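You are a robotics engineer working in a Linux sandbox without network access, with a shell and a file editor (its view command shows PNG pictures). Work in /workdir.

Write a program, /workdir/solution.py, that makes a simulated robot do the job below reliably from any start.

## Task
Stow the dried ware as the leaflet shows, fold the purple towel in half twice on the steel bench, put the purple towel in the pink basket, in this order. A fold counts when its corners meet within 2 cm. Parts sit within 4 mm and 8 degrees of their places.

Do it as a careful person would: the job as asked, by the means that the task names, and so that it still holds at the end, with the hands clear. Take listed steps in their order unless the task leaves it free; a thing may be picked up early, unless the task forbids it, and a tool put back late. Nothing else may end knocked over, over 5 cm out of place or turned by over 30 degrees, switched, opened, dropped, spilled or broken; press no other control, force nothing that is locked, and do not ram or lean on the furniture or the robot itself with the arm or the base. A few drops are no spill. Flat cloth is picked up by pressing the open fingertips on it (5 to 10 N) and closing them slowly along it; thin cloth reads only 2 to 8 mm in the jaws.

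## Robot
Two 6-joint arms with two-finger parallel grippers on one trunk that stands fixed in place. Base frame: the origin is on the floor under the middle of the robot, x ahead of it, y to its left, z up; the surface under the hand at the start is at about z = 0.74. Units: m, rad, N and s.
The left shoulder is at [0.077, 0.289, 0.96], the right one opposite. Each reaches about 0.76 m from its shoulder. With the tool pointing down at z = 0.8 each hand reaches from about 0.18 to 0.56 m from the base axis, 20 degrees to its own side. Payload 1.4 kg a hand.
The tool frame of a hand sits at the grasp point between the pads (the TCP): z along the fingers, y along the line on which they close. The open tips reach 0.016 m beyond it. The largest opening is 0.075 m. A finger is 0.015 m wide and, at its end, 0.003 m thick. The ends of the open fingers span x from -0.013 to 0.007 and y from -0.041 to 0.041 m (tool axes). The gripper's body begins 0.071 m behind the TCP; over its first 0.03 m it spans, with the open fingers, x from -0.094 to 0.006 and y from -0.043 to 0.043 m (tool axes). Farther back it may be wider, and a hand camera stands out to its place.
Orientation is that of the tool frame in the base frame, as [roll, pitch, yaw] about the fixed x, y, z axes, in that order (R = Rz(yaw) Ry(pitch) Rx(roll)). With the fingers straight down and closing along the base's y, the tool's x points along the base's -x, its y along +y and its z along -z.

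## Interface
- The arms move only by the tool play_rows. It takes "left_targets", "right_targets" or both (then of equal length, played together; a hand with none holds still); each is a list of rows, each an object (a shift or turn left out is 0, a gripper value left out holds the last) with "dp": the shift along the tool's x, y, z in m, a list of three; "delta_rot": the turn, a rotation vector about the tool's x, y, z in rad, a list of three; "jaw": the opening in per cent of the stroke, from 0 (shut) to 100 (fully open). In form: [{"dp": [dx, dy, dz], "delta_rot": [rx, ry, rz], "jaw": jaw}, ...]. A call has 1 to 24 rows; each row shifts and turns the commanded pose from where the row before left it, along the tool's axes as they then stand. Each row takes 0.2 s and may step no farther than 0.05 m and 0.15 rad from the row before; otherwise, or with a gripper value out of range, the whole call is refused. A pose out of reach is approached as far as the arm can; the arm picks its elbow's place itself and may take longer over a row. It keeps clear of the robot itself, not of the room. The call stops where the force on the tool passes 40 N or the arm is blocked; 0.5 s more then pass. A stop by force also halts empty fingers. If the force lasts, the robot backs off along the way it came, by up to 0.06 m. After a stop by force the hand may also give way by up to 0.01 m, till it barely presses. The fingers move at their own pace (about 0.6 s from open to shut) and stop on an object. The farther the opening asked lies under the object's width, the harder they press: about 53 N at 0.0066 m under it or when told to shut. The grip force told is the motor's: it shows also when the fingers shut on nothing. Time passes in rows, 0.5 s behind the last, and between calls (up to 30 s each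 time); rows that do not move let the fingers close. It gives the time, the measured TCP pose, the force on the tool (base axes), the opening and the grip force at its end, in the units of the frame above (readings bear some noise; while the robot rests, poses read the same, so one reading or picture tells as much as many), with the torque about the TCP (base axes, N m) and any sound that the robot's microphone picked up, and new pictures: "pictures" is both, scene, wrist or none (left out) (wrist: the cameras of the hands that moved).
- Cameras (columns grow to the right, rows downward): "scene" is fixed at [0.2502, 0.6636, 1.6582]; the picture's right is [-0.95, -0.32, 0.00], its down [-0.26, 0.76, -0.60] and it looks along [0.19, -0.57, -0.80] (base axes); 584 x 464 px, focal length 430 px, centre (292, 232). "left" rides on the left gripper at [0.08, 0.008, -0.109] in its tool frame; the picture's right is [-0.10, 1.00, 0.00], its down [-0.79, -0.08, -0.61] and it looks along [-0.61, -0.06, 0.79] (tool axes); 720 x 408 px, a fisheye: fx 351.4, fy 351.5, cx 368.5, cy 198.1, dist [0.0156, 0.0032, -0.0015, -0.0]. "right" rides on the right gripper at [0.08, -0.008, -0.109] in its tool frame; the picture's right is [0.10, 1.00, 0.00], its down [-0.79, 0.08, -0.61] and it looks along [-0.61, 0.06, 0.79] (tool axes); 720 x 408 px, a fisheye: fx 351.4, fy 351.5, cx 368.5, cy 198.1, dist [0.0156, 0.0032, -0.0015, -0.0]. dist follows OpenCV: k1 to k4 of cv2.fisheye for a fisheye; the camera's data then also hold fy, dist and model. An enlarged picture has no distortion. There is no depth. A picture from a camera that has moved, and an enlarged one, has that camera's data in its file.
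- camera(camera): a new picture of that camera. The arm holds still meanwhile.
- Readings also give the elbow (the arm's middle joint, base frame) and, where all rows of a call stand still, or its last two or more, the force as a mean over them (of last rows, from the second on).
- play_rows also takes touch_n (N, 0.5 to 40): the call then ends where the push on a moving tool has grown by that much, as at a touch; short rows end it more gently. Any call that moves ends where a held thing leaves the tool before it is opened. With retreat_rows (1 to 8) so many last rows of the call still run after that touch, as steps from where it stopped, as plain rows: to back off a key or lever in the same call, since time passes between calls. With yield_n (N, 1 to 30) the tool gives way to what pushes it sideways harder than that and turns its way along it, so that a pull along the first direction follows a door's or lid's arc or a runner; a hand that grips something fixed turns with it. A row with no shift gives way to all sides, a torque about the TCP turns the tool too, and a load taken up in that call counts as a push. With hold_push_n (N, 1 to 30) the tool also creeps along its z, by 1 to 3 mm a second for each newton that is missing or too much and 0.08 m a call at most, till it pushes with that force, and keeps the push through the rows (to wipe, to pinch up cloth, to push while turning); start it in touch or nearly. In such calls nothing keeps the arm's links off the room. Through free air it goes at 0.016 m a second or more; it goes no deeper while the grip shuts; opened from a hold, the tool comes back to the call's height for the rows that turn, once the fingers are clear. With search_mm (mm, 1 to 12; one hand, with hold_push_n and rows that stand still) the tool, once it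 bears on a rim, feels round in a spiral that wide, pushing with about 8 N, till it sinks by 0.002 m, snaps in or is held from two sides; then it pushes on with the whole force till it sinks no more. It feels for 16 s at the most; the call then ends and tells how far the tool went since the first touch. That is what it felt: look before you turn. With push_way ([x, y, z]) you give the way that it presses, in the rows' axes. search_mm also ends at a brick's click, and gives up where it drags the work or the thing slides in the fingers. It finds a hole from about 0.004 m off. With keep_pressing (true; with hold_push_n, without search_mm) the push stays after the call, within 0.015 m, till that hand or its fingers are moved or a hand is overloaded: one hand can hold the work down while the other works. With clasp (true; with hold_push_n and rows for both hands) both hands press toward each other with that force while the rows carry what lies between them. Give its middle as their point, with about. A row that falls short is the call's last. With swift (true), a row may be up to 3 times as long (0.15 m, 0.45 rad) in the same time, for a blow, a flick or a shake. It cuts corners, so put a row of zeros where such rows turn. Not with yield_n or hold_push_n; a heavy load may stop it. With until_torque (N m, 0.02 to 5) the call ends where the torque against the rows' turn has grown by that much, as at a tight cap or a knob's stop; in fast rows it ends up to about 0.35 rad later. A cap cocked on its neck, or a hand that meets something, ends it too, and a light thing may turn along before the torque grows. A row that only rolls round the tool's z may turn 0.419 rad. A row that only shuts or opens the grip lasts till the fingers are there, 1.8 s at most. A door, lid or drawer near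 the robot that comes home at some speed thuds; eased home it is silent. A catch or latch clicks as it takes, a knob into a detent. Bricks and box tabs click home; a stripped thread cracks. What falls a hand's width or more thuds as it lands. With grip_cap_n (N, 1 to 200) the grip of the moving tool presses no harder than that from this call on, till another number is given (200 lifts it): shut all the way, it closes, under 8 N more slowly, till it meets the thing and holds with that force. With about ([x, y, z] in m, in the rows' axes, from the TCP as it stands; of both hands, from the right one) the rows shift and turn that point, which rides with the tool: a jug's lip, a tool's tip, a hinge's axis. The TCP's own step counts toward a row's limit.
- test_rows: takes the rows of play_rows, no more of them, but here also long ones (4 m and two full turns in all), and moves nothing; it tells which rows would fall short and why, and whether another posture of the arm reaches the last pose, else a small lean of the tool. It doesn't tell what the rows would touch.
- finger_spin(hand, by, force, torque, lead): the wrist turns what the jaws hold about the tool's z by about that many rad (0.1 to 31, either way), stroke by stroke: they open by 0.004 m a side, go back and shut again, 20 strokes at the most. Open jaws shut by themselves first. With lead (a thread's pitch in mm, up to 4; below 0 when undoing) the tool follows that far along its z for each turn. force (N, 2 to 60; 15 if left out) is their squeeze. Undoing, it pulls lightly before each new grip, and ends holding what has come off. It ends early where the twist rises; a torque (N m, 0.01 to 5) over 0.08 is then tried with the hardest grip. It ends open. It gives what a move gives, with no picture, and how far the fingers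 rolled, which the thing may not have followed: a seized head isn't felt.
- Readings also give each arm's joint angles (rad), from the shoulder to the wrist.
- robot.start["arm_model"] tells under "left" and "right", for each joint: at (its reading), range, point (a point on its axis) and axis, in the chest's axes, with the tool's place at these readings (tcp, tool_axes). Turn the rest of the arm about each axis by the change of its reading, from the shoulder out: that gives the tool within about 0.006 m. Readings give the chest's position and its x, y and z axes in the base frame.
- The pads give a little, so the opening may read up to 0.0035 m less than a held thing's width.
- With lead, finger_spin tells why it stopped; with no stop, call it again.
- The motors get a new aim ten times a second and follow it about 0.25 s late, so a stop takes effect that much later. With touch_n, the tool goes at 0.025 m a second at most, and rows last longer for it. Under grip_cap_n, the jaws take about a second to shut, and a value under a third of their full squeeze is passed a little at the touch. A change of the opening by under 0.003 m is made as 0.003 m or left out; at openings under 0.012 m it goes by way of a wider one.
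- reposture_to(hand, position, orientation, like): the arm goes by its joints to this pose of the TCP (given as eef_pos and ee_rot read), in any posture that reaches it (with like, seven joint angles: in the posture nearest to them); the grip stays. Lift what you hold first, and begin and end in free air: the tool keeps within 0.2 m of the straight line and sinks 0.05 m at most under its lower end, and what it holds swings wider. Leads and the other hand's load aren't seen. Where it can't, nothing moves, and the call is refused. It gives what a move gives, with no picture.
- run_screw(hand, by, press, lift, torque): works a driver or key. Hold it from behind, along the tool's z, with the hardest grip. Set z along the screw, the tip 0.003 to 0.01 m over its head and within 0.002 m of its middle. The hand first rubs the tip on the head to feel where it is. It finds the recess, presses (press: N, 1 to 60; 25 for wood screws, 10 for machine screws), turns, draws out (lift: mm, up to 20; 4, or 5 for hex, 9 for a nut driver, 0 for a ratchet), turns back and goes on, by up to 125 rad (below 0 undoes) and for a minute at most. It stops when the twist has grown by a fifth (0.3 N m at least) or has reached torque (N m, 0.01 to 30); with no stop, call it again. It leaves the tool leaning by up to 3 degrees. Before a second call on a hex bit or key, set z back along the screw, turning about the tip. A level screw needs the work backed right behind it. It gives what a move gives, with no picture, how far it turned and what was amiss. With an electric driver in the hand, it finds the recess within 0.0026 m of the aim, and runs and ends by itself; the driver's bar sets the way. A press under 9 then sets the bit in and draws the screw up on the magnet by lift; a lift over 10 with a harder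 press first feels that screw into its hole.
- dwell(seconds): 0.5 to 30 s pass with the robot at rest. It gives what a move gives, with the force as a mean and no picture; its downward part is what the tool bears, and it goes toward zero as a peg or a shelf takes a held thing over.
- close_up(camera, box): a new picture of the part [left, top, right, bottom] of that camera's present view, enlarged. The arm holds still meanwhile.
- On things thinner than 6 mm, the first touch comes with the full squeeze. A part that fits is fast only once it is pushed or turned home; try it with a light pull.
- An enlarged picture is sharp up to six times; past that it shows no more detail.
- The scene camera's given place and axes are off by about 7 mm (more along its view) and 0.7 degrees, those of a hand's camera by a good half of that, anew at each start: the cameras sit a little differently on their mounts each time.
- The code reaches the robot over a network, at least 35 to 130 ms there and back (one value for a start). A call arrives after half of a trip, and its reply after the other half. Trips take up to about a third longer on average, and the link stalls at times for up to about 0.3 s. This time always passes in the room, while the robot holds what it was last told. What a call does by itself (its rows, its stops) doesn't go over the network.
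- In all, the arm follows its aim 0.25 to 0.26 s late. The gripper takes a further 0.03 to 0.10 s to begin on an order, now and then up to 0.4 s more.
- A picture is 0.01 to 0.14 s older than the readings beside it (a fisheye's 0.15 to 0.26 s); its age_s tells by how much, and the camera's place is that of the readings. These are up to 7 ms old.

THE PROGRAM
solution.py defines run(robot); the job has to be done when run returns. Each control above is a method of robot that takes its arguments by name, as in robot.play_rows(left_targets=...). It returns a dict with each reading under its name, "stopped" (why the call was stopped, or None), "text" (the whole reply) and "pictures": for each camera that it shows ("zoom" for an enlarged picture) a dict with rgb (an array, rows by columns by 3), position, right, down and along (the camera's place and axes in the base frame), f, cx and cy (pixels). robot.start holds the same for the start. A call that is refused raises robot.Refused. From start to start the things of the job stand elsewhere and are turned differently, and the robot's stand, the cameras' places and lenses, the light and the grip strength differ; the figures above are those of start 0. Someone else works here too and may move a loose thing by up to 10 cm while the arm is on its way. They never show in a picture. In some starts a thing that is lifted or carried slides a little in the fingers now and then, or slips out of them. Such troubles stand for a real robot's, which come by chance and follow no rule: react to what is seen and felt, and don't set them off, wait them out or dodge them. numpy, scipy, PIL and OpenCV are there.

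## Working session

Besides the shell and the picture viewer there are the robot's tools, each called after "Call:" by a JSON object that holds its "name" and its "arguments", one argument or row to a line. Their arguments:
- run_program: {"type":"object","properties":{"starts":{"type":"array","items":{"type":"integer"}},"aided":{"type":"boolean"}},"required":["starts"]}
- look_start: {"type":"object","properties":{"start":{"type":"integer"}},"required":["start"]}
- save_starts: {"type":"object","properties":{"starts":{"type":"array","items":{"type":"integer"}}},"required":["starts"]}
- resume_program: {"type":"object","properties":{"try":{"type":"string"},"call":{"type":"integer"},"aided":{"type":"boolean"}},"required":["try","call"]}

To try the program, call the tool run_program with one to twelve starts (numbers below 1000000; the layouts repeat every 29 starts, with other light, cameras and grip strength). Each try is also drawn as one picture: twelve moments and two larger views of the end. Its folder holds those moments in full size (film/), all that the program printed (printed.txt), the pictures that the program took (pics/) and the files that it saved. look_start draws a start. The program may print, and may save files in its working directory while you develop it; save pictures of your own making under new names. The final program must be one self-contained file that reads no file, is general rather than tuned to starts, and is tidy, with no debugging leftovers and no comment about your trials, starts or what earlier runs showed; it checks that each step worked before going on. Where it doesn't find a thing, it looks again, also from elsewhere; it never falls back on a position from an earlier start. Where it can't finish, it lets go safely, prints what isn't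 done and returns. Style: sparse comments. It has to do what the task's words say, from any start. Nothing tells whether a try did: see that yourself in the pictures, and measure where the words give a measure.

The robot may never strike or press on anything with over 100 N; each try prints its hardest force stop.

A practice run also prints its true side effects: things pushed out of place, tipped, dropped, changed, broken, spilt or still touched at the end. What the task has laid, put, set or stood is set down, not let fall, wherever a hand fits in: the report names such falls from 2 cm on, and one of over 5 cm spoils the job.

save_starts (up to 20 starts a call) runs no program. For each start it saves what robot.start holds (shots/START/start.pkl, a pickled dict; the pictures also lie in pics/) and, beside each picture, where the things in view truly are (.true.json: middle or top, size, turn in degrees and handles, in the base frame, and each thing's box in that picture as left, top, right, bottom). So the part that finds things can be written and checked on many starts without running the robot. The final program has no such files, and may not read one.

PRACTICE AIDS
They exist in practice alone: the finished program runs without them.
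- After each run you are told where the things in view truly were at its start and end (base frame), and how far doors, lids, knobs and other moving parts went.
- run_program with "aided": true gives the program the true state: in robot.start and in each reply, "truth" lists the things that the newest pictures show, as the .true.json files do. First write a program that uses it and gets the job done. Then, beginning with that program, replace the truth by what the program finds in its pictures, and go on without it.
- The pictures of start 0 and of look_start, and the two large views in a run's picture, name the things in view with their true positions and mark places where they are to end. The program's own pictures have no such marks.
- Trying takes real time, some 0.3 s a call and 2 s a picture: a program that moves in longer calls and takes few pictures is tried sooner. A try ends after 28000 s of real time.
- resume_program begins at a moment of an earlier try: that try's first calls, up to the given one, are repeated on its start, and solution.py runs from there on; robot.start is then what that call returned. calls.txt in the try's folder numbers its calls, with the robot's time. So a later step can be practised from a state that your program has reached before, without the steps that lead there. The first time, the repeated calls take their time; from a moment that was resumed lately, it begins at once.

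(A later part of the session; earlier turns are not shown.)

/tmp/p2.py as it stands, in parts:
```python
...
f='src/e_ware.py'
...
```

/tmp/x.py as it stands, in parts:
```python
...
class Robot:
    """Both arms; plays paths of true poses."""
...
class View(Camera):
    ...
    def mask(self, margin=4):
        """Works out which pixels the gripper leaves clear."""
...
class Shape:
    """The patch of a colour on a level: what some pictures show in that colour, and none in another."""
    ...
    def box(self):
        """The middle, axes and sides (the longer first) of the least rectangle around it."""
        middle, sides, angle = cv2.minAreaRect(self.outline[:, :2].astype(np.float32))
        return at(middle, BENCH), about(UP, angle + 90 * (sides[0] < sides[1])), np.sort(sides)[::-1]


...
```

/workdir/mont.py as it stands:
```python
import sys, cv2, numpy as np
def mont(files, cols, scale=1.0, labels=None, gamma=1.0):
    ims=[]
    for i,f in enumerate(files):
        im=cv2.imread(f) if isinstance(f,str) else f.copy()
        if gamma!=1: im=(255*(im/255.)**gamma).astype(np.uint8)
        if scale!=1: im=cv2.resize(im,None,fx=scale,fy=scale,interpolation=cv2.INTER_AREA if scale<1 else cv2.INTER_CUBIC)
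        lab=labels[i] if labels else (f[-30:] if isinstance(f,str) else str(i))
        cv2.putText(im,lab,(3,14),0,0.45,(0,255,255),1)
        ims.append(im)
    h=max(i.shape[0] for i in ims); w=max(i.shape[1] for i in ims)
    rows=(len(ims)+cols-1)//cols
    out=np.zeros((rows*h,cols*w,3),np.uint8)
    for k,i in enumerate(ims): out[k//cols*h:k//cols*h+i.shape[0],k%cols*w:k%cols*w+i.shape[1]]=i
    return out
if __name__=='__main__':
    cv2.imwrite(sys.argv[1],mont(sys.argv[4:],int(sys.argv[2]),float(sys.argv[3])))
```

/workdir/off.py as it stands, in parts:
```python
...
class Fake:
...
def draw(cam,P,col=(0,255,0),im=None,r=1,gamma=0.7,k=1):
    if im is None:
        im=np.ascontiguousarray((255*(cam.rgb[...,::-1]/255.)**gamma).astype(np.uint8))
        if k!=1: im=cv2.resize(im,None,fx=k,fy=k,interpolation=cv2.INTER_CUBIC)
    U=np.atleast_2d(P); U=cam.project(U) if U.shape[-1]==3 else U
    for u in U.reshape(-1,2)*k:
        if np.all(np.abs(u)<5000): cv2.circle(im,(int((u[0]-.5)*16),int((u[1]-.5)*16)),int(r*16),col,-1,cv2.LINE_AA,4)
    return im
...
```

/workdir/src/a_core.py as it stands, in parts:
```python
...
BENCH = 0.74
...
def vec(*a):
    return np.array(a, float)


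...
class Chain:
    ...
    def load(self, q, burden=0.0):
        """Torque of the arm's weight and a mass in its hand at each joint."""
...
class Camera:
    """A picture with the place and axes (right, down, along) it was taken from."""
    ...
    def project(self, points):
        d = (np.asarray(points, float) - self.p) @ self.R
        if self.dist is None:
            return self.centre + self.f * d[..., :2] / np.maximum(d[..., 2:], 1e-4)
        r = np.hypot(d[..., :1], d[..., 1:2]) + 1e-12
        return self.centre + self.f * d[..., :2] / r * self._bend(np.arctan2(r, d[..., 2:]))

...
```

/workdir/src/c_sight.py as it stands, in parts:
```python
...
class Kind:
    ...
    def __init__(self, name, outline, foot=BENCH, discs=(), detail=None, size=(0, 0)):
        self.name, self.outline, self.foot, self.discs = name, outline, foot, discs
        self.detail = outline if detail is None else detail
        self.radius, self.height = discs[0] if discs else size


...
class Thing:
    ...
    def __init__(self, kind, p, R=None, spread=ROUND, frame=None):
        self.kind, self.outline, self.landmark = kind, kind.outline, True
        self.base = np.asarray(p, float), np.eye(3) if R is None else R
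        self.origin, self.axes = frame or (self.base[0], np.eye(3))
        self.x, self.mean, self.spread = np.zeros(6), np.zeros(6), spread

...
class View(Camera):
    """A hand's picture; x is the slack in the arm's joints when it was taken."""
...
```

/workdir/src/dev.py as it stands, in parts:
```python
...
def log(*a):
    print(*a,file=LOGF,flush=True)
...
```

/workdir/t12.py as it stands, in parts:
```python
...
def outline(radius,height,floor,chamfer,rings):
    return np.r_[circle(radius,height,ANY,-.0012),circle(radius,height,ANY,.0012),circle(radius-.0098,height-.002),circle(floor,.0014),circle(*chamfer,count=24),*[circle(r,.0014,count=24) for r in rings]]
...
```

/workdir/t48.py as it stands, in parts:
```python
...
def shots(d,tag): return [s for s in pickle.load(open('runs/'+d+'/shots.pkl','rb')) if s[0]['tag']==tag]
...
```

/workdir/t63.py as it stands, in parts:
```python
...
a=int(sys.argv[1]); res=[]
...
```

```bash
cd /workdir && cat > t70.py <<'EOF'
import glob,re,sys,numpy as np
rows=[]
for n in sys.argv[1:]:
  for d in sorted(glob.glob('runs/%s_*'%n)):
    L=[l for l in open(d+'/log.txt') if re.match(r'\s+(peg|open .*\[.*\] \[|before \[)',l) or 'DONE2' in l]
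    out=[]
    for l in L:
        m=re.match(r'\s+peg (\d) (\[\[.*\]\]) x (\S+) (.*)',l)
        if m:
            peg=int(m[1]); f=max(eval(m[2])); T=[tuple(map(float,t)) for t in re.findall(r'\((-?\d+) (-?\d+) (-?\d+)\|(-?\d+),(-?\d+)\)',m[4])]
            T=[t for t in T if abs(t[1]+137+80*peg)<20]
            if T: rows.append((peg,float(m[3]),T[0][0],f[0],T[0][3],T[0][4])); out.append('%d:%.1f/%.0f(%.2f)'%(peg,float(m[3]),T[0][0],f[0]))
    print(d[5:],*out)
r=np.array(rows); e=r[:,1]-r[:,2]
for p in range(3): s=r[:,0]==p; print(p,e[s].mean().round(2),e[s].std().round(2),'true',r[s,2].mean().round(2),r[s,2].std().round(2))
print(np.polyfit(r[:,1],r[:,2],1))
EOF
python3 t70.py 085 087
```

```text
085_start142 0:41.2/42(0.46) 1:40.7/39(0.47) 2:39.6/39(0.47) 1:40.6/39(0.46) 0:40.7/41(0.44)
085_start143 0:40.7/39(0.43)
085_start144 0:39.8/42(0.43) 1:40.8/41(0.48) 2:39.6/39(0.49) 1:40.5/40(0.49) 0:40.0/41(0.46)
085_start145 0:43.0/42(0.44) 1:45.4/44(0.52) 1:40.7/39(0.51) 2:43.1/39(0.51) 1:39.6/39(0.48) 0:40.6/41(0.44)
085_start146 0:40.8/41(0.46) 1:41.6/40(0.50) 2:40.5/41(0.47) 1:42.5/40(0.49) 0:41.0/41(0.47)
085_start147 0:40.4/39(0.49) 1:41.8/40(0.51) 2:41.4/41(0.50) 1:41.2/40(0.51) 0:38.4/39(0.49)
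085_start148 0:36.8/41(0.36) 0:45.2/44(0.37) 0:40.4/41(0.31) 1:41.1/39(0.51) 2:42.6/39(0.51) 1:41.8/40(0.50) 0:42.3/41(0.43)
085_start149 0:40.9/40(0.36) 1:41.5/42(0.36) 2:40.0/40(0.39) 1:42.2/41(0.36) 0:41.1/41(0.35)
085_start150 0:41.6/39(0.46) 1:41.3/39(0.53) 2:43.4/38(0.47) 2:36.7/37(0.49) 2:43.5/42(0.49) 2:39.7/39(0.47) 1:41.3/40(0.50) 0:41.4/40(0.43)
085_start151 0:44.2/41(0.44) 0:41.3/41(0.43) 1:39.5/44(0.49) 2:41.5/41(0.47) 1:41.5/40(0.46) 0:40.4/40(0.44)
085_start152 0:45.4/42(0.48) 0:38.9/38(0.49) 1:43.4/38(0.51) 1:38.7/37(0.52)
085_start153 0:39.2/40(0.44) 1:41.0/41(0.44) 2:41.6/40(0.47) 1:41.1/41(0.43) 0:39.0/39(0.42)
087_start155 0:41.2/39(0.44) 1:41.4/41(0.48) 2:42.5/39(0.46) 1:44.5/42(0.48) 1:39.5/37(0.49) 0:41.6/39(0.44)
087_start156 0:36.0/38(0.41) 0:43.7/44(0.37) 0:42.1/41(0.36) 1:38.5/40(0.40) 2:39.4/39(0.41) 1:40.6/39(0.37) 0:40.2/41(0.35)
087_start157 0:37.7/39(0.47) 0:43.8/43(0.48) 0:40.6/39(0.45) 1:40.0/40(0.52) 2:42.2/43(0.52) 1:39.4/39(0.52) 0:40.6/40(0.45)
087_start158 0:42.3/43(0.44) 1:41.5/40(0.46) 2:42.1/41(0.51) 1:41.6/40(0.46) 0:42.9/43(0.43)
087_start159 0:36.0/40(0.49) 0:38.1/42(0.48) 0:51.0/47(0.46) 0:38.5/37(0.49) 1:45.5/42(0.50) 1:40.8/38(0.49) 2:40.8/39(0.50) 1:41.1/38(0.49) 0:40.0/37(0.49)
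087_start160 0:41.6/41(0.42) 1:40.6/43(0.47) 2:43.6/42(0.45) 2:38.5/40(0.46) 1:46.3/43(0.44) 1:36.1/37(0.47) 1:42.4/42(0.44) 0:41.1/42(0.42)
087_start161 0:42.0/42(0.39) 1:40.2/41(0.46) 2:41.8/40(0.50) 1:43.1/41(0.46) 0:45.5/42(0.40) 0:39.0/38(0.44)
087_start162 0:37.7/38(0.47) 0:41.8/41(0.46) 1:41.1/39(0.48) 2:42.8/42(0.51) 1:41.6/40(0.48) 0:41.7/41(0.44)
087_start163 0:39.8/44(0.46) 1:46.2/42(0.40) 1:35.7/36(0.40) 1:44.9/41(0.40) 1:37.4/36(0.39) 2:38.3/45(0.42) 1:36.8/36(0.40) 1:42.6/41(0.39) 0:36.5/38(0.37) 0:42.9/42(0.39)
087_start164 0:41.6/41(0.47) 1:44.1/41(0.47) 1:42.5/41(0.42) 2:37.6/39(0.46) 2:43.6/42(0.48) 2:40.5/38(0.49) 1:42.0/42(0.45) 0:40.5/40(0.47)
087_start165 0:40.8/39(0.42) 1:44.3/41(0.46) 1:42.1/39(0.44) 2:40.5/40(0.46) 1:41.4/40(0.45) 0:41.6/39(0.40)
087_start166 0:41.1/40(0.42) 1:44.1/34(0.42) 1:40.0/38(0.44) 2:43.4/42(0.46) 2:42.3/40(0.46) 1:40.7/38(0.42) 0:41.3/40(0.42)
0 0.36 1.78 true 40.6 1.85
1 1.54 1.97 true 39.84 1.97
2 0.93 2.12 true 40.21 1.69
[ 0.46127408 21.23694263]
```

```bash
cd /workdir && sed -n '/DONE2/,$p' runs/087_start155/log.txt | cut -c1-170 | tail -75
```

```text
   box [ 0.3456 -0.0616  0.74  ] 90 270 144 fill 0.938
   REL true A(414 -251 2) B(413 21 16) C(412 17 26) D(413 -250 6)
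   REL rim err -1.7 yaw 0/0.2 at 0
   REL edge [17.3 18.1] [398. 356.]
   REL before A(58 -251 2) B(57 21 16) C(56 17 26) D(57 -250 6)
   REL rim err -1.9 yaw 0/0.3 at 0
   REL in [0.5 8.3 6.4] [-0.4  1.8  3.9]
   REL rim err 1.1 yaw 0/0.3 at -3
   REL shut A(58 -251 2) B(57 18 21) C(58 13 28) D(57 -250 6)
   REL gap 3.4 [ 2.2 -0.  20.1]
   REL hung A(77 94 34) B(62 105 299) C(63 78 311) D(72 75 35)
 917.9   carried 434 76 21 | 419 -115 112 | 418 -135 116 | 434 58 14 open 0.37 top 116 gap 3.4 0.0
   REL laid A(76 19 21) B(61 -172 112) C(60 -192 116) D(76 1 14)
   REL true A(434 20 21) B(407 -13 92) C(418 -42 110) D(434 2 14)
   REL rim err -0.4 yaw 0/-0.0 at -3
   REL edge [15. 15.] [403. 383.]
   REL depth 17.3 18.1
 924.3   carried 435 72 19 | 417 80 27 | 419 70 39 | 435 54 13 open 0.27 top 39 gap 3.4 0.0
   REL tips A(69 14 19) B(51 22 27) C(53 12 39) D(69 -4 13)
 934.1 see 434 76 18 | 418 83 26 | 420 78 33 | 434 58 13 open 0.27 top 33 gap 0.0 0.0
   GAPS AB(-16 7 8) AC(-14 2 15) AD(0 -18 -5) BC(2 -5 7) BD(16 -25 -13) CD(14 -20 -20)
   box [0.3583 0.0087 0.74  ] 177 156 131 fill 0.894
   REL true A(435 19 18) B(419 26 26) C(421 21 33) D(435 1 13)
   REL rim err -2.2 yaw 0/0.3 at -3
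   REL edge [22.2 23. ] [419. 394.]
slide [0.3623 0.0076 0.743 ] [ 0.3623 -0.0088  0.743 ] -0.0 0.0 left -135 0
 949.6   pressed 431 72 26 | 415 73 37 | 417 65 41 | 433 56 14 open 0.24 top 41 gap 74.6 0.0
   slid [-0.9  3.8]
   slid [1.4 2.9]
 959.6 see 435 62 16 | 420 67 24 | 422 63 28 | 435 47 1 open 0.26 top 31 gap 0.0 0.0
   GAPS AB(-15 5 8) AC(-13 1 12) AD(0 -15 -15) BC(2 -4 4) BD(15 -20 -23) CD(13 -16 -27)
   box [ 0.3617 -0.0088  0.74  ] 180 153 130 fill 0.905
   REL true A(435 6 16) B(420 11 24) C(422 7 28) D(435 -9 1)
   REL rim err -2.2 yaw 0/0.3 at -3
   REL edge [7.3 7.9] [418. 393.]
   basket [0.6135 0.1886 0.74  ] 0.339587509631771 [0.2112 0.2045] 0.7798408488063661
   basket [0.6124 0.1895 0.74  ] 0.3118735849854211 [0.2137 0.2054] 1.0
CYC before B(-15 5 8) C(-13 1 12) D(0 -15 -15) top 31 MAX 34
   REL before A(43 6 16) B(28 11 24) C(30 7 28) D(43 -9 1)
   REL rim err -2.2 yaw 0/0.3 at -3
   REL in [ 0.8 -5.3  6.1] [-1.2  2.   3.7]
   REL rim err -8.5 yaw 0/0.3 at -8
   REL shut A(41 -1 18) B(27 3 25) C(30 -1 25) D(43 -14 1)
   REL gap 3.8 [  0.5 -14.   17.3]
   AGAIN not all layers are in the fingers
 993.4   opened 435 57 16 | 421 62 24 | 422 59 27 | 436 42 1 open 0.26 top 31 gap 39.5 0.0
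1000.1 see 435 54 16 | 421 59 24 | 422 56 27 | 436 39 1 open 0.26 top 31 gap 0.0 0.0
   GAPS AB(-14 5 8) AC(-13 2 11) AD(1 -15 -15) BC(1 -3 3) BD(15 -20 -23) CD(14 -17 -26)
   box [ 0.3598 -0.0145  0.74  ] 178 153 130 fill 0.902
   REL true A(435 6 16) B(421 11 24) C(422 8 27) D(436 -9 1)
   REL rim err -1.5 yaw 0/-0.0 at -8
   REL edge [7.1 7.5] [418. 393.]
   basket [0.6136 0.1855 0.74  ] 0.36941379308663613 [0.2122 0.2051] 0.8005284015852048
CYC before B(-14 5 8) C(-13 2 11) D(1 -15 -15) top 31 MAX 34
   REL before A(42 5 16) B(28 10 24) C(29 7 27) D(43 -10 1)
   REL rim err -1.5 yaw 0/-0.0 at -8
   REL in [-0.  -4.3  6.6] [-4.  18.4 10.1]
   REL rim err -11.7 yaw 0/-0.0 at -8
   REL shut A(42 4 17) B(28 10 23) C(28 6 26) D(42 -9 1)
   REL gap 6.1 [ 2.1 -7.6 15.4]
CYC up     B(-13 2 9) C(-12 -3 12) D(0 25 -180) top 193 MAX 194 0.005
1042.2   carried 568 245 14 | 571 238 31 | 578 240 35 | 588 233 7 open 0.25 top 37 gap 5.0 0.0
   REL down A(-50 62 12) B(-49 52 27) C(-42 54 31) D(-31 48 5)
   REL left A(-49 64 12) B(-54 53 25) C(-50 53 29) D(-32 48 9)
CYC after  B(-11 5 13) C(-11 1 17) D(-16 -17 -3) top 32 MAX 28
   basket [0.6126 0.1864 0.74  ] 0.12632225453840973 [0.2101 0.2058] 0.7832446808510638
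   basket [0.6106 0.1869 0.74  ] 179.9989547727692 [0.214 0.205] 1.0
   FINAL [0.1454 0.1378] [0.0923 0.078 ]
   REL corner A(5 4 12) B(0 -7 25) C(4 -7 29) D(22 -12 9)
CYC on     B(-13 10 -1) C(-11 6 1) D(-17 -13 -1) top 32 MAX 23 [3.8 0.9 7.7]
CYC aft pat B(-11 8 10) C(-11 5 14) D(-17 -15 0) top 32 MAX 26
CYC on     B(-13 9 6) C(-12 5 11) D(-18 -12 0) top 32 MAX 22 [4.8 0.1 9.7]
CYC aft pat B(-11 8 10) C(-11 5 14) D(-17 -15 0) top 32 MAX 26
DONE3 (39 -137 155|0,73) (37 -217 156|-1,73) (40 -298 155|-6,73) 1075.5 wall 1684
wall 1688 cpu 131
```

```bash
cd /workdir && cat > t71.py <<'EOF'
import glob,re,sys,numpy as np
def P(l): return {k:np.array(list(map(float,v.split()))) for k,v in re.findall(r'([ABCD])\(([-\d ]+)\)',l)}
for n in sys.argv[1:]:
  for d in sorted(glob.glob('runs/%s_*'%n)):
    L=open(d+'/log.txt').read().split('\n')
    i=[k for k,l in enumerate(L) if 'REL hung' in l]
    if not i: continue
    sh=P([l for l in L[:i[0]] if 'REL shut' in l][-1]); box=[l for l in L[:i[0]] if ' box ' in l][-1].split(']')[1].split()
    hu=P(L[i[-1]]); la=P([l for l in L if 'REL laid' in l][-1]); ti=P([l for l in L if 'REL tips' in l][-1])
    be=P([l for l in L if 'CYC before' in l][0])
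    f=lambda v:'(%3.0f %3.0f %3.0f)'%tuple(v)
    print(d[5:8],d[14:],len(i),'w',box[2],'shut B',f(sh['B']),'CB',f(sh['C']-sh['B']),'DA',f(sh['D']-sh['A']),'| hung A',f(hu['A']),'DA',f(hu['D']-hu['A']),'| laid A',f(la['A']),'DA',f(la['D']-la['A']),'| end B',f(be['B']),'C',f(be['C']),'D',f(be['D']))
EOF
python3 t71.py 085 087
```

```text
085 142 1 w 142 shut B ( 51  12  20) CB (  4  -1   4) DA ( -2  -3   7) | hung A ( 59  89  25) DA ( -1 -20   0) | laid A ( 61  27  10) DA (  3  -6  -3) | end B ( -2   4   5) C (  4  -3   9) D (  3  -4  -5)
085 144 1 w 144 shut B ( 54  14  19) CB (  2  -2  10) DA (  0   0  10) | hung A ( 65  94  27) DA ( -7 -17   3) | laid A ( 67  20  20) DA ( -2  -7  -4) | end B ( -4   3   5) C (  0   1   9) D ( -2  -6  -6)
085 145 1 w 142 shut B ( 57  15  12) CB (  0  -5  15) DA ( -1   1   9) | hung A ( 69  77  25) DA ( -7 -13   2) | laid A ( 65  31   8) DA (  0 -12  -2) | end B ( -1   0   3) C (  1  -6  12) D (  1 -10  -4)
085 146 1 w 141 shut B ( 50   6  18) CB ( 10   1   8) DA (  8  -2   6) | hung A ( 64  92  27) DA ( -1 -16   1) | laid A ( 66  25  12) DA (  3  -7  -3) | end B ( -6   2   5) C (  4  -4   9) D (  3  -6  -5)
085 147 1 w 142 shut B ( 58  13  18) CB ( -4  -3  16) DA (  1   4   9) | hung A ( 66  82  28) DA ( -8 -17   4) | laid A ( 66  27  11) DA (  0 -12  -3) | end B (  4  -1   4) C (  5  -8  15) D (  2 -10  -6)
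085 148 1 w 142 shut B ( 58   6  15) CB ( -1   2  11) DA (  4   5  10) | hung A ( 64  93  27) DA ( -4 -15   7) | laid A ( 69  18  19) DA (  3 -15  -6) | end B ( -1  -3   3) C ( -2  -5  12) D (  4 -15  -4)
085 149 1 w 144 shut B ( 57  16  16) CB (  0  -5  13) DA ( -4   1   8) | hung A ( 69  83  25) DA ( -9  -7   4) | laid A ( 63  34   9) DA ( -2 -12  -1) | end B (  4   2   4) C (  6  -4  12) D (  0 -11  -4)
085 150 2 w 143 shut B ( 58  10  14) CB ( -4   3  15) DA (  3   3   9) | hung A ( 67 105  27) DA ( -5 -29   1) | laid A ( 71  11  20) DA ( -9 -12  -5) | end B ( -6  -3   3) C ( -7  -6   8) D (-10 -12  -5)
085 151 1 w 139 shut B ( 60   5  18) CB ( -1   2   5) DA ( -2   2   9) | hung A ( 61  88  24) DA ( -9 -12   3) | laid A ( 61  28  14) DA ( -2  -7  -2) | end B (  7  -1   2) C (  9  -4   6) D ( -2  -6  -5)
085 153 1 w 142 shut B ( 59   6  19) CB ( -5   2   8) DA (  1   5  10) | hung A ( 70  87  26) DA (-10 -12   5) | laid A ( 67  27  13) DA (  1 -13  -3) | end B (  1   0   3) C ( -2  -2  11) D (  2 -13  -5)
087 155 1 w 144 shut B ( 57  18  21) CB (  1  -5   7) DA ( -1   1   4) | hung A ( 77  94  34) DA ( -5 -19   1) | laid A ( 76  19  21) DA (  0 -18  -7) | end B (-15   5   8) C (-13   1  12) D (  0 -15 -15)
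087 156 1 w 142 shut B ( 58  12  20) CB ( -3 -10  14) DA ( -1  -3   7) | hung A ( 66  83  27) DA ( -7 -16   2) | laid A ( 66  12  22) DA ( -4  -2  -8) | end B ( -3   5   6) C ( -5  -4  18) D ( -4  -3  -5)
087 157 1 w 144 shut B ( 55  16  17) CB (  4  -3  10) DA ( -1  -2   8) | hung A ( 64  88  27) DA ( -3 -18   0) | laid A ( 68  26  13) DA ( -1  -3  -4) | end B ( -7   6   7) C ( -3   0   8) D ( -1  -1  -4)
087 158 1 w 146 shut B ( 52  13  19) CB (  4  -4   8) DA ( -2  -5   7) | hung A ( 62  87  25) DA ( -3 -17   0) | laid A ( 60  25   9) DA (  2  -3  -4) | end B ( -2   4   7) C (  3  -1   9) D (  2   0  -4)
087 159 1 w 145 shut B ( 56  11  20) CB (  0  -2   6) DA (  1   3   5) | hung A ( 67  87  28) DA (-11 -13   4) | laid A ( 64  11  21) DA ( -3 -10  -7) | end B ( -2   0   6) C ( -1  -5  10) D ( -3 -11  -5)
087 160 1 w 143 shut B ( 59   3  22) CB ( -1  -2   5) DA ( -1   3   9) | hung A ( 72  84  25) DA (-14 -10   1) | laid A ( 71  19  21) DA ( -4 -10  -6) | end B ( -8   1   8) C ( -8  -4  14) D ( -3 -10  -5)
087 161 1 w 144 shut B ( 55  10  22) CB (  0  -3   6) DA (  2   2   9) | hung A ( 74  84  27) DA (-10 -16   0) | laid A ( 72  12  21) DA ( -6  -1  -6) | end B (-11   8   7) C ( -8   4  11) D ( -5  -2  -4)
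087 162 1 w 145 shut B ( 55  14  21) CB (  3  -5   5) DA ( -3   1   3) | hung A ( 70  89  36) DA (-10 -20   1) | laid A ( 68  11  18) DA ( -3  -4  -6) | end B ( -9  10  10) C ( -7   4  12) D ( -2  -3  -5)
087 163 1 w 143 shut B ( 56   8  19) CB (  1  -5  11) DA (  3   3  10) | hung A ( 63  84  26) DA (-11 -17   4) | laid A ( 63  15  21) DA ( -1  -9  -6) | end B ( -1   4   4) C (  0  -1  14) D ( -1  -9  -6)
087 164 1 w 144 shut B ( 56  14  15) CB ( -4   0  14) DA (  1   3   7) | hung A ( 70  98  27) DA (-10 -18   3) | laid A ( 71  25  14) DA ( -2 -11  -2) | end B ( -9   2   4) C (-10  -2  10) D ( -1 -10  -5)
087 165 1 w 143 shut B ( 58  14  21) CB ( -2   0   8) DA (  2   1   9) | hung A ( 62  82  29) DA ( -8 -16   2) | laid A ( 62  13  22) DA ( -1  -9  -6) | end B (  2   3   6) C (  2   0  12) D ( -1 -10  -5)
087 166 1 w 140 shut B ( 61  11  20) CB ( -4  -5  13) DA (  2  -2   9) | hung A ( 66  86  27) DA ( -8 -20   1) | laid A ( 68  18  17) DA ( -2  -4  -6) | end B ( -1   6   6) C ( -1  -1  15) D ( -1  -3  -4)
```

```bash
cd /workdir && cat off.py | head -60; cat t65.py | head -30
```

```text
import glob
for f in sorted(glob.glob('/workdir/src/[a-h]_*.py')): exec(compile(open(f).read(),f,'exec'))
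import pickle,sys,json,os,time,io
exec(open('/workdir/src/dev.py').read().replace("open('log.txt','w')","sys.stdout if os.environ.get('LOG') else io.StringIO()"))
from mont import mont
np.set_printoptions(precision=4,suppress=True,linewidth=200)
class Fake:
    def __init__(s,n): s.start=pickle.load(open(f'/workdir/shots/{n}/start.pkl','rb')) if isinstance(n,int) else n
def truth(n):
    T={}
    for f in glob.glob(f'/workdir/shots/{n%29}/**/*.true.json',recursive=True):
        t=json.load(open(f))
        for o in (t if isinstance(t,list) else t['things']): T[(o['name'],tuple(o.get('centre',o.get('top'))))]=o
    return list(T.values())
def stand_xy(n): return vec(*[t for t in truth(n) if 'stand' in t['name']][0]['centre'][:2],0)
def true_things(n):
    S=stand_xy(n); o=[]
    for k,ps in ((BOWL,[(-245,391),(-356,492),(-356,290),(-134,492),(-134,290),(-355,-487)]),(LARGE_BASIN,[(-173,-451)]),(SMALL_BASIN,[(-330,-314)]),(TRAY,[(-245,391),(-245,-389)])):
        for p in ps: o.append(Thing(k,S+at(vec(*p)/1000,k.foot),spread=vec(4e-4,4e-4,2e-4,1e-5,1e-5,1e-5)))
    return o
def rect(cam,o,e1,e2,w,h,res,grid=0.02,gamma=0.7):
    "image of the plane o+e1*s+e2*t; s right, t down"
    s,t=np.meshgrid((np.arange(int(w/res))+.5)*res,(np.arange(int(h/res))+.5)*res)
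    P=vec(*o)+s[...,None]*vec(*e1)+t[...,None]*vec(*e2); u=cam.project(P)
    im=sample(cam.rgb,u)[...,::-1]*cam.sees(u)[...,None]; im=np.ascontiguousarray((255*(im/255.)**gamma).astype(np.uint8))
    if grid:
        for a in np.arange(0,w,grid):
            for c in np.arange(0,h,grid): cv2.circle(im,(int(a/res),int(c/res)),1,(0,255,255) if abs(a/grid%5)>.01 or abs(c/grid%5)>.01 else (0,0,255),-1)
    return im
def draw(cam,P,col=(0,255,0),im=None,r=1,gamma=0.7,k=1):
    if im is None:
        im=np.ascontiguousarray((255*(cam.rgb[...,::-1]/255.)**gamma).astype(np.uint8))
        if k!=1: im=cv2.resize(im,None,fx=k,fy=k,interpolation=cv2.INTER_CUBIC)
    U=np.atleast_2d(P); U=cam.project(U) if U.shape[-1]==3 else U
    for u in U.reshape(-1,2)*k:
        if np.all(np.abs(u)<5000): cv2.circle(im,(int((u[0]-.5)*16),int((u[1]-.5)*16)),int(r*16),col,-1,cv2.LINE_AA,4)
    return im
def show(v,things=None,k=1,r=.8):
    im=draw(v,np.zeros((0,2)),k=k)
    for t in (v.marks if things is None else things):
        draw(v,v.edges(t,t.outline)[0],(0,0,255),im,r,k=k)
        if t in v.marks: draw(v,v.marks[t][1],(0,255,0),im,r,k=k)
    return im
def old_views(start):
    "views of run 005, with the old calibration"
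    out,st=pickle.load(open(f'/workdir/runs/005_start{start}/cal.pkl','rb')); b=Robot(Fake(st)); C=pickle.load(open('/workdir/cals.pkl','rb')); V=[]
    for a in b.arms: c=C[(start,a.side)]; a.x=np.r_[c[:9],0,0,c[9:]]
    for h,rep in out:
        a=getattr(b,h); cam=Camera(rep['pictures'][h]); R=cam.R@a.mount[1].T; q=a.chain.solve(cam.p-R@a.mount[0],R)[0]
        a.reply=dict(st); a.reply[h+'_joint angles']=np.insert(q,2,0); V.append(View(rep['pictures'][h],a))
    return b,V
class Replay:
    "serves the recorded replies in order"
    def __init__(s,run): s.start,s.calls=pickle.load(open(f'/workdir/runs/{run}/tape.pkl','rb')); s.i=0; s.Refused=RuntimeError; s.run=run
    def full(s,i):
        r=s.calls[i][2]; P={}
        for c,p in r.get('pictures',{}).items():
            f=sorted(glob.glob(f'/workdir/runs/{s.run}/pics/*_{c}.png'))
            if p['rgb'] is None:
                n=sum(c in x[2].get('pictures',{}) for x in s.calls[i:]); p=dict(p,rgb=cv2.imread(f[-n])[...,::-1].copy())
from off import *
ims=[];lab=[]
for run in sys.argv[1:]:
    S=pickle.load(open(f'runs/{run}/shots.pkl','rb'))
    for grp in S[-1:]:
        d=grp[0]; cam=Camera(dict(d['data'],rgb=cv2.imdecode(d['data']['rgb'],1)),d['p'],d['R']); u=cam.project(d['truth'].mean(0)); x,y=int(u[0]),int(u[1])
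        im=cv2.copyMakeBorder(cam.rgb[...,::-1],100,100,100,100,0)[y+100-50:y+100+50,x+100-60:x+100+60][::-1,::-1]
        im=(255*(im/255.)**.6).astype(np.uint8)
        ims.append(cv2.resize(im,None,fx=3,fy=3,interpolation=cv2.INTER_CUBIC)); lab.append(run[-3:]+' '+d['tag'])
cv2.imwrite('v/a.png',mont(ims,4,1,lab))
```

```bash
cd /workdir && cat > t72.py <<'EOF'
from off import *
rows=[];ims=[];lab=[]
def camof(d):
    cam=Camera(dict(d['data'],rgb=cv2.imdecode(d['data']['rgb'],1)),d['p'],d['R'])
    arm=Robot(Fake(0)).left
    return cam
B=Robot(Fake(0))
def viewof(d):
    v=View.__new__(View); Camera.__init__(v,dict(d['data'],rgb=cv2.imdecode(d['data']['rgb'],1)),d['p'],d['R'])
    v.hand,v.gap=d['hand'],d['gap']; v.arm=B.left; v.data=d['data']; return v
import inspect
if __name__=='__main__':
  for run in sorted(glob.glob('runs/08[57]_*')):
    S=pickle.load(open(run+'/shots.pkl','rb'))
    E=[g[0] for g in S if g[0]['tag']=='edge']
    held=[i for i,d in enumerate(E) if d['gap']<.01]
    if not held: continue
    d=E[held[-1]]; v=viewof(d); c=d['truth']
    u=v.project(c[0]); x,y=int(u[0]),int(u[1])
    im=draw(v,c,(0,255,0),None,1.2,.6)
    im=cv2.copyMakeBorder(im,150,150,150,150,0)[y+150-60:y+150+120,x+150-110:x+150+130][::-1,::-1]
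    ims.append(cv2.resize(im,None,fx=1.3,fy=1.3,interpolation=cv2.INTER_CUBIC)); lab.append(run[-3:])
    print(run,(d['p']-c[0]).round(3))
  cv2.imwrite('v/a.png',mont(ims[-16:],4,1,lab[-16:]))
EOF
python3 t72.py; grep -n "class View" -A45 src/c_sight.py | head -80
```

```text
runs/085_start142 [-0.168 -0.014  0.163]
runs/085_start144 [-0.176 -0.008  0.157]
runs/085_start145 [-0.176 -0.022  0.169]
runs/085_start146 [-0.172 -0.02   0.162]
runs/085_start147 [-0.176 -0.016  0.165]
runs/085_start148 [-0.189 -0.005  0.154]
runs/085_start149 [-0.17  -0.017  0.163]
runs/085_start150 [-0.18  -0.002  0.154]
runs/085_start151 [-0.176 -0.018  0.16 ]
runs/085_start153 [-0.182 -0.008  0.155]
runs/087_start155 [-0.188 -0.005  0.149]
runs/087_start156 [-0.177 -0.001  0.153]
runs/087_start157 [-0.176 -0.013  0.161]
runs/087_start158 [-0.172 -0.012  0.161]
runs/087_start159 [-0.17   0.001  0.146]
runs/087_start160 [-0.191 -0.004  0.155]
runs/087_start161 [-0.183 -0.007  0.146]
runs/087_start162 [-0.17  -0.002  0.152]
runs/087_start163 [-0.173 -0.004  0.151]
runs/087_start164 [-0.176 -0.014  0.158]
runs/087_start165 [-0.163 -0.009  0.145]
runs/087_start166 [-0.177 -0.006  0.158]
175:class View(Camera):
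176-    """A hand's picture; x is the slack in the arm's joints when it was taken."""
177-
178-    SLACK = np.radians([0.12, 0.1, 0.12, 0.2, 0.15, 0.15])
179-
180-    def __init__(self, data, arm):
181-        super().__init__(data)
182-        self.arm, self.q, self.gap = arm, arm.q, arm.gap
183-        self.load = arm.chain.load(self.q, arm.burden)
184-        self.x, self.mean, self.spread = np.zeros(6), np.zeros(6), self.SLACK
185-        self.zoom = self.f[0] / 351
186-        self.grain = max(1.0, self.zoom / 2)
187-        self.image = cv2.GaussianBlur(self.rgb.astype(np.float32), (0, 0), 0.7 * self.grain)
188-        self.marks, self.maps = {}, {}
189-        self.update()
190-        self.mask()
191-
192-    def update(self):
193-        arm = self.arm
194-        frames = arm.chain.frames(self.q + arm.bent(self.load, self.x))
195-        t, R = frames[-1]
196-        self.hand = p, R = arm.placed(t + R @ Chain.TCP_AT, R @ Chain.TCP_AXES)
197-        mp, mR = arm.camera_in_hand()
198-        self.p, self.R = p + R @ mp, R @ mR
199-        points, axes = arm.placed(np.array([t + r @ c for (t, r), c in zip(frames, Chain.AXIS_AT)]),
200-                                  np.array([r @ a for (_, r), a in zip(frames, arm.chain.axes)]).T)
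201-        joints = np.r_[np.cross(points, axes.T).T, axes]
202-        self.twists = np.c_[joints, twists(arm.foot + arm.x[6:9])[:, :5], twists(self.p, R),
203-                            joints[:, 1:4] * self.load[1:4], joints]
204-
205-    def mask(self, margin=4):
206-        """Works out which pixels the gripper leaves clear."""
207-        clear = np.ones(self.rgb.shape[:2], np.uint8)
208-        for hull in [(FINGER_HULL + vec(0, self.gap / 2, 0)) * (1, s, 1) for s in (1, -1)] + [PALM_HULL]:
209-            points = np.concatenate([(hull[:, None] * t + hull * (1 - t)).reshape(-1, 3) for t in (0.25, 0.5, 1)])
210-            pixels = self.project(self.hand[0] + points @ self.hand[1].T).clip(-5000, 5000)
211-            cv2.fillConvexPoly(clear, cv2.convexHull(pixels.astype(np.int32)), 0)
212-        if self.dist is not None:
213-            rows, columns = np.indices(clear.shape)
214-            clear[np.hypot(columns - self.centre[0], rows - self.centre[1]) > 385] = 0
215-        self.room = cv2.distanceTransform(np.pad(clear, 1), cv2.DIST_L2, 3)[1:-1, 1:-1] / self.zoom - margin
216-
217-    def shed(self):
218-        """Frees the picture; the traced edges stay."""
219-        self.data = self.rgb = self.image = self.room = self.maps = None
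220-
```

View /workdir/v/a.png

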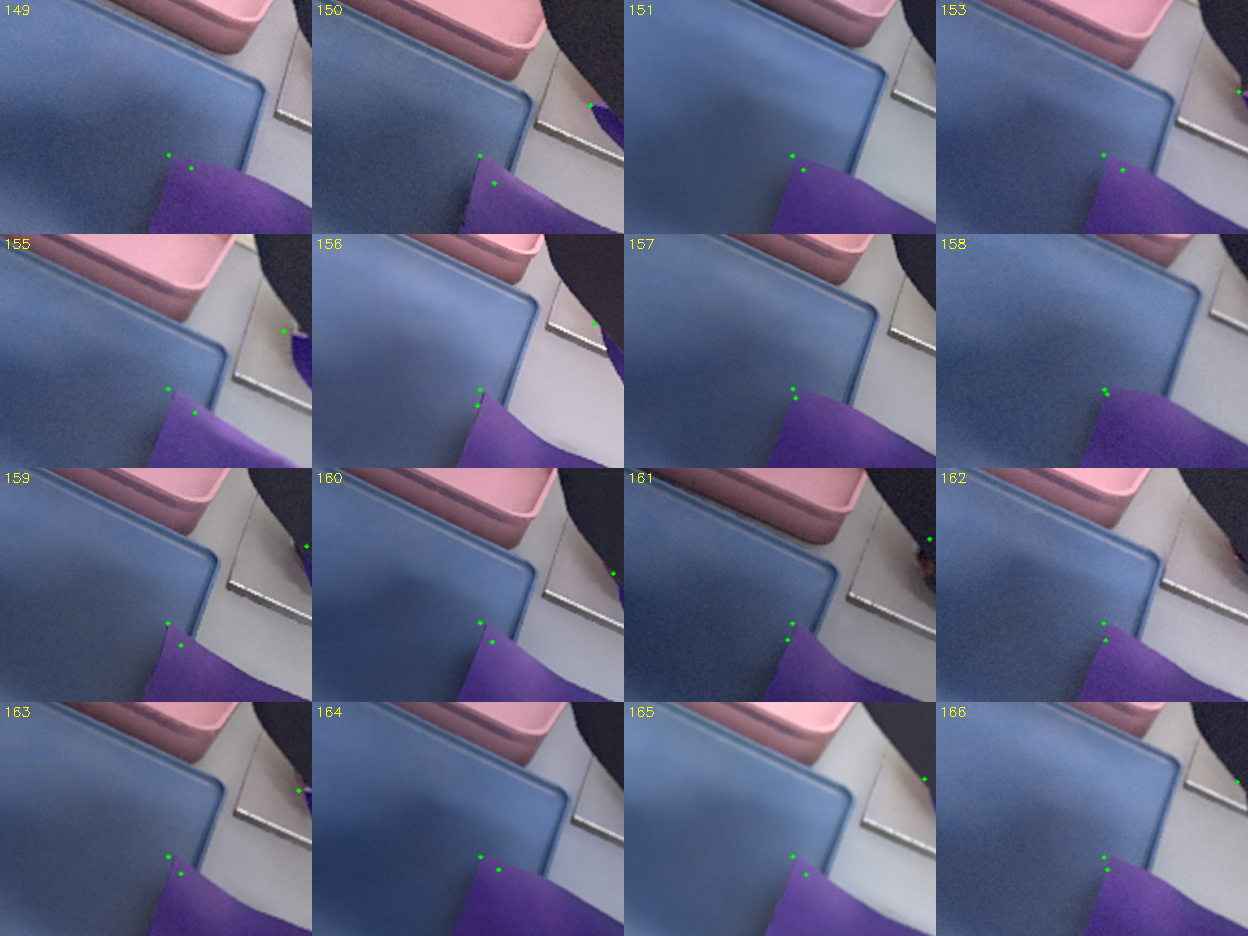

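```bash
cd /workdir && cat > t73.py <<'EOF'
from t72 import *
import re
def P(l): return {k:np.array(list(map(float,v.split()))) for k,v in re.findall(r'([ABCD])\(([-\d ]+)\)',l)}
rows=[]
for run in sorted(glob.glob('runs/08[57]_*')):
    S=pickle.load(open(run+'/shots.pkl','rb'))
    E=[g[0] for g in S if g[0]['tag']=='edge']
    held=[i for i,d in enumerate(E) if d['gap']<.01]
    if not held: continue
    L=open(run+'/log.txt').read().split('\n'); TR=[P(l) for l in L if 'REL true' in l]; ED=[l for l in L if 'REL edge' in l]
    out=[]
    for i in (held[0]-1,held[-1]):
        d=E[i]; v=viewof(d); v.zoom=1; v.mask(); c=d['truth']; rim=c[0][1]-TR[i]['A'][1]/1e3
        x0=float(ED[i].split('[')[2].split()[0])/1e3
        sh=Shape([v],vec(x0,rim,BENCH),z=BENCH+.016); o=sh.outline[sh.sure]
        out.append((o[abs(o[:,1]-rim+.000)<.003,0].max(),c,x0))
    (xb,cb,x0),(xa,ca,_)=out
    be=P([l for l in L if 'CYC before' in l][0]); off=6 if '085' in run else 3
    endx=((be['B'][0]+be['C'][0])/2-be['D'][0]/2)-off
    r=[(xb-(cb[1,0]+cb[2,0])/2)*1e3,(x0+.02-(cb[1,0]+cb[2,0])/2)*1e3,(xa-(ca[0,0]+ca[3,0])/2)*1e3,(xa-xb)*1e3,(xa-x0-.02)*1e3,endx]
    rows.append(r); print(run[-3:],np.round(r,1))
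r=np.array(rows); print(r.mean(0),r.std(0))
for k in (3,4): print('resid',(r[:,5]+r[:,k]).mean(),(r[:,5]+r[:,k]).std(),np.polyfit(r[:,k],r[:,5],1))
EOF
python3 t73.py
```

```text
142 [ 6.6  8.6 -0.3  3.7  1.7 -6.5]
144 [ 6.8  7.7  3.   8.8  8.  -7. ]
145 [ 6.4  7.4  3.4  8.9  7.9 -6.5]
146 [ 9.7  8.   0.8  6.2  7.9 -8.5]
147 [ 7.3  6.3  2.8  7.1  8.1 -2.5]
148 [ 4.3  6.6  0.8 13.6 11.3 -9.5]
149 [ 5.2  4.4  2.   4.2  5.  -1. ]
150 [ 2.5  7.6  7.  18.4 13.4 -7.5]
151 [4.1 6.1 4.1 5.7 3.6 3. ]
153 [ 3.1  8.3  2.4 15.2 10.  -7.5]
155 [  1.9   5.8   4.2  23.7  19.7 -17. ]
156 [ 6.9  5.2  4.8  7.7  9.4 -5. ]
157 [ 6.6  5.6  2.2  8.8  9.8 -7.5]
158 [ 9.   7.2  2.9  2.6  4.5 -3.5]
159 [ 6.3  5.6  4.7  5.8  6.5 -3. ]
160 [ 4.9  4.   4.9 13.  13.9 -9.5]
161 [  8.5   6.9   9.1  15.6  17.2 -10. ]
162 [  5.7   5.    3.6   9.3  10.  -10. ]
163 [ 7.6  3.9  6.4  4.9  8.6 -3. ]
164 [  5.3   8.5   1.9  14.1  10.9 -12. ]
165 [ 5.9  7.1  5.2  7.3  6.1 -0.5]
166 [ 6.6  2.   3.9  6.4 10.9 -3.5]
[ 5.975   6.2705  3.6323  9.5845  9.289  -6.2727] [1.945  1.6647 2.1055 5.1979 4.1251 4.2978]
resid 3.3117602524178364 3.3736412028344547 [-0.6312 -0.223 ]
resid 3.016246782016066 2.9887642302907236 [-0.7803  0.9751]
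```

```bash
cd /workdir && cat > t74.py <<'EOF'
import glob,re,sys,numpy as np
for n in sys.argv[1:]:
  for d in sorted(glob.glob('runs/%s_*'%n)):
    if not glob.glob(d+'/log.txt'): continue
    L=open(d+'/log.txt').read().split('\n'); out=[]; lay=2; cmd=None
    for i,l in enumerate(L):
        if 'REL tips' in l: lay=4; out.append('| 4:')
        if 'REL edge' in l and not any('REL laid' in x for x in L[i-3:i]): out.append('e%.0f'%float(l.split('[')[1].split(']')[0].split()[1]))
        if l.startswith('slide'):
            v=[np.array(list(map(float,x.split()))) for x in re.findall(r'\[([^\]]*)\]',l)]; out.append('[%+.0f]'%((v[1][1]-v[0][1])*1e3))
        if 'REL gap' in l: out.append('g'+l.split()[2])
        if 'CYC up' in l: out.append('up '+l.split('top')[1])
    if out: print(d[5:8],d[14:],*out)
EOF
python3 t74.py 080 081 082 083 085 087
```

```text
080 122 e11 e10 e10 e10
081 122 e10 g3.0 | 4: e1 [+20] e17 g6.3 up  202 MAX 23
082 116 [+123] e9 g3.5 | 4: e18 g6.2 up  207 MAX 20
082 117 e3 [+16] e22 [-17] e10 g3.1 | 4: e6 [+15] e15 g5.2 up  204 MAX 25
082 118 [+124] e11 g3.4 | 4: e14 g5.8 up  203 MAX 22
082 119 e7 g3.3 | 4: e10 g5.3 up  208 MAX 19
082 120 [+118] e3 [+16] e23 [-18] e9 g3.3 | 4: e36 [-29] e16 g4.8 up  204 MAX 22
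082 121 [+117] e15 g3.2 | 4: e10 g5.3 up  206 MAX 17
082 122 e10 g3.7 | 4: e15 g5.2 up  200 MAX 24
082 124 [+124] e17 g3.4 | 4: e30 [-24] e15 g5.1 up  202 MAX 17
082 125 e0 [+19] e7 g3.1 | 4: e15 g4.9 up  203 MAX 31
082 127 e1 [+19] e24 [-18] e10 g2.8 | 4: e33 [-27] e11 g5.2 up  205 MAX 18
083 133 [+123] e14 g3.2 | 4: e17 g5.3 up  206 MAX 19 0.0053
083 134 [+116] e6 g3.4 | 4: e12 g5.0 up  202 MAX 14 0.005
083 135 [+123] e10 g3.1 | 4: e16 g5.4 up  201 MAX 21 0.0054
083 136 [+117] [-61] [+12] e-1 [+13] e10 g3.1 | 4: e17 g5.0 up  202 MAX 209 0.005
083 137 e4 [+10] e16 g3.6 | 4: e24 [-18] e6 [+13] e11 g4.9 up  203 MAX 19 0.0049
083 138 [+117] e4 [+10] e12 g2.9 | 4: e19 g5.1 up  202 MAX 195 0.0051
083 139 [+122] e7 g3.2 | 4: e12 g4.9 up  202 MAX 21 0.0049
085 142 e3 [+11] e14 g2.9 | 4: e33 [-26] e17 g6.5 up  204 MAX 11 0.0065
085 144 e2 [+12] e12 g3.3 | 4: e21 [-15] e8 g5.2 up  207 MAX 25 0.0052
085 145 [+124] e15 g3.3 | 4: e33 [-26] e12 g5.6 up  205 MAX 16 0.0056
085 146 e12 g3.2 | 4: e31 [-24] e13 g6.2 up  205 MAX 13 0.0062
085 147 [+124] e1 [+12] e14 g3.4 | 4: e34 [-27] e7 [+13] e9 g4.6 up  204 MAX 22 0.0046
085 148 e7 g2.7 | 4: e17 g5.1 up  206 MAX 18 0.0051
085 149 [+117] e1 [+13] e15 g3.2 | 4: e36 [-29] e18 g6.2 up  203 MAX 21 0.0062
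085 150 [+117] e13 g3.8 | 4: e12 g5.1 up  206 MAX 16 0.0051
085 151 e9 g3.8 | 4: e26 [-20] e9 g6.4 up  202 MAX 21 0.0064
085 153 [+124] e7 g3.4 | 4: e23 [-16] e7 [+13] e19 g4.9 up  207 MAX 19 0.0049
087 155 [+117] e3 [+11] e18 g3.4 | 4: e23 [-16] e8 g3.8 e8 g6.1 up  193 MAX 194 0.005
087 156 e1 [+12] e14 g3.6 | 4: e16 g5.4 up  205 MAX 20 0.0054
087 157 e1 [+12] e16 g3.3 | 4: e34 [-27] e9 g6.2 up  198 MAX 20 0.0062
087 158 e2 [+12] e13 g3.3 | 4: e33 [-27] e11 g5.0 up  201 MAX 12 0.005
087 159 [+116] e3 [+11] e11 g3.2 | 4: e10 g6.5 up  204 MAX 16 0.0065
087 160 [+124] e1 [+13] e19 [-14] e6 g3.4 | 4: e17 g5.1 up  205 MAX 21 0.0051
087 161 [+117] e2 [+11] e6 g3.2 | 4: e13 g6.5 up  203 MAX 15 0.0065
087 162 [+124] e1 [+12] e8 g3.6 | 4: e24 [-17] e7 [+13] e11 g5.0 up  203 MAX 19 0.005
087 163 [+117] e-1 [+15] e9 g3.2 | 4: e14 g5.1 up  207 MAX 22 0.0051
087 164 [+123] e13 g3.4 | 4: e31 [-24] e14 g5.5 up  202 MAX 18 0.0055
087 165 [+117] e4 [+10] e15 g3.2 | 4: e18 g5.2 up  209 MAX 19 0.0052
087 166 e4 [+9] e10 g3.3 | 4: e25 [-19] e6 [+13] e22 [-16] e6 [+13] e20 [-14] e9 g4.8 up  204 MAX 29 0.0048
```

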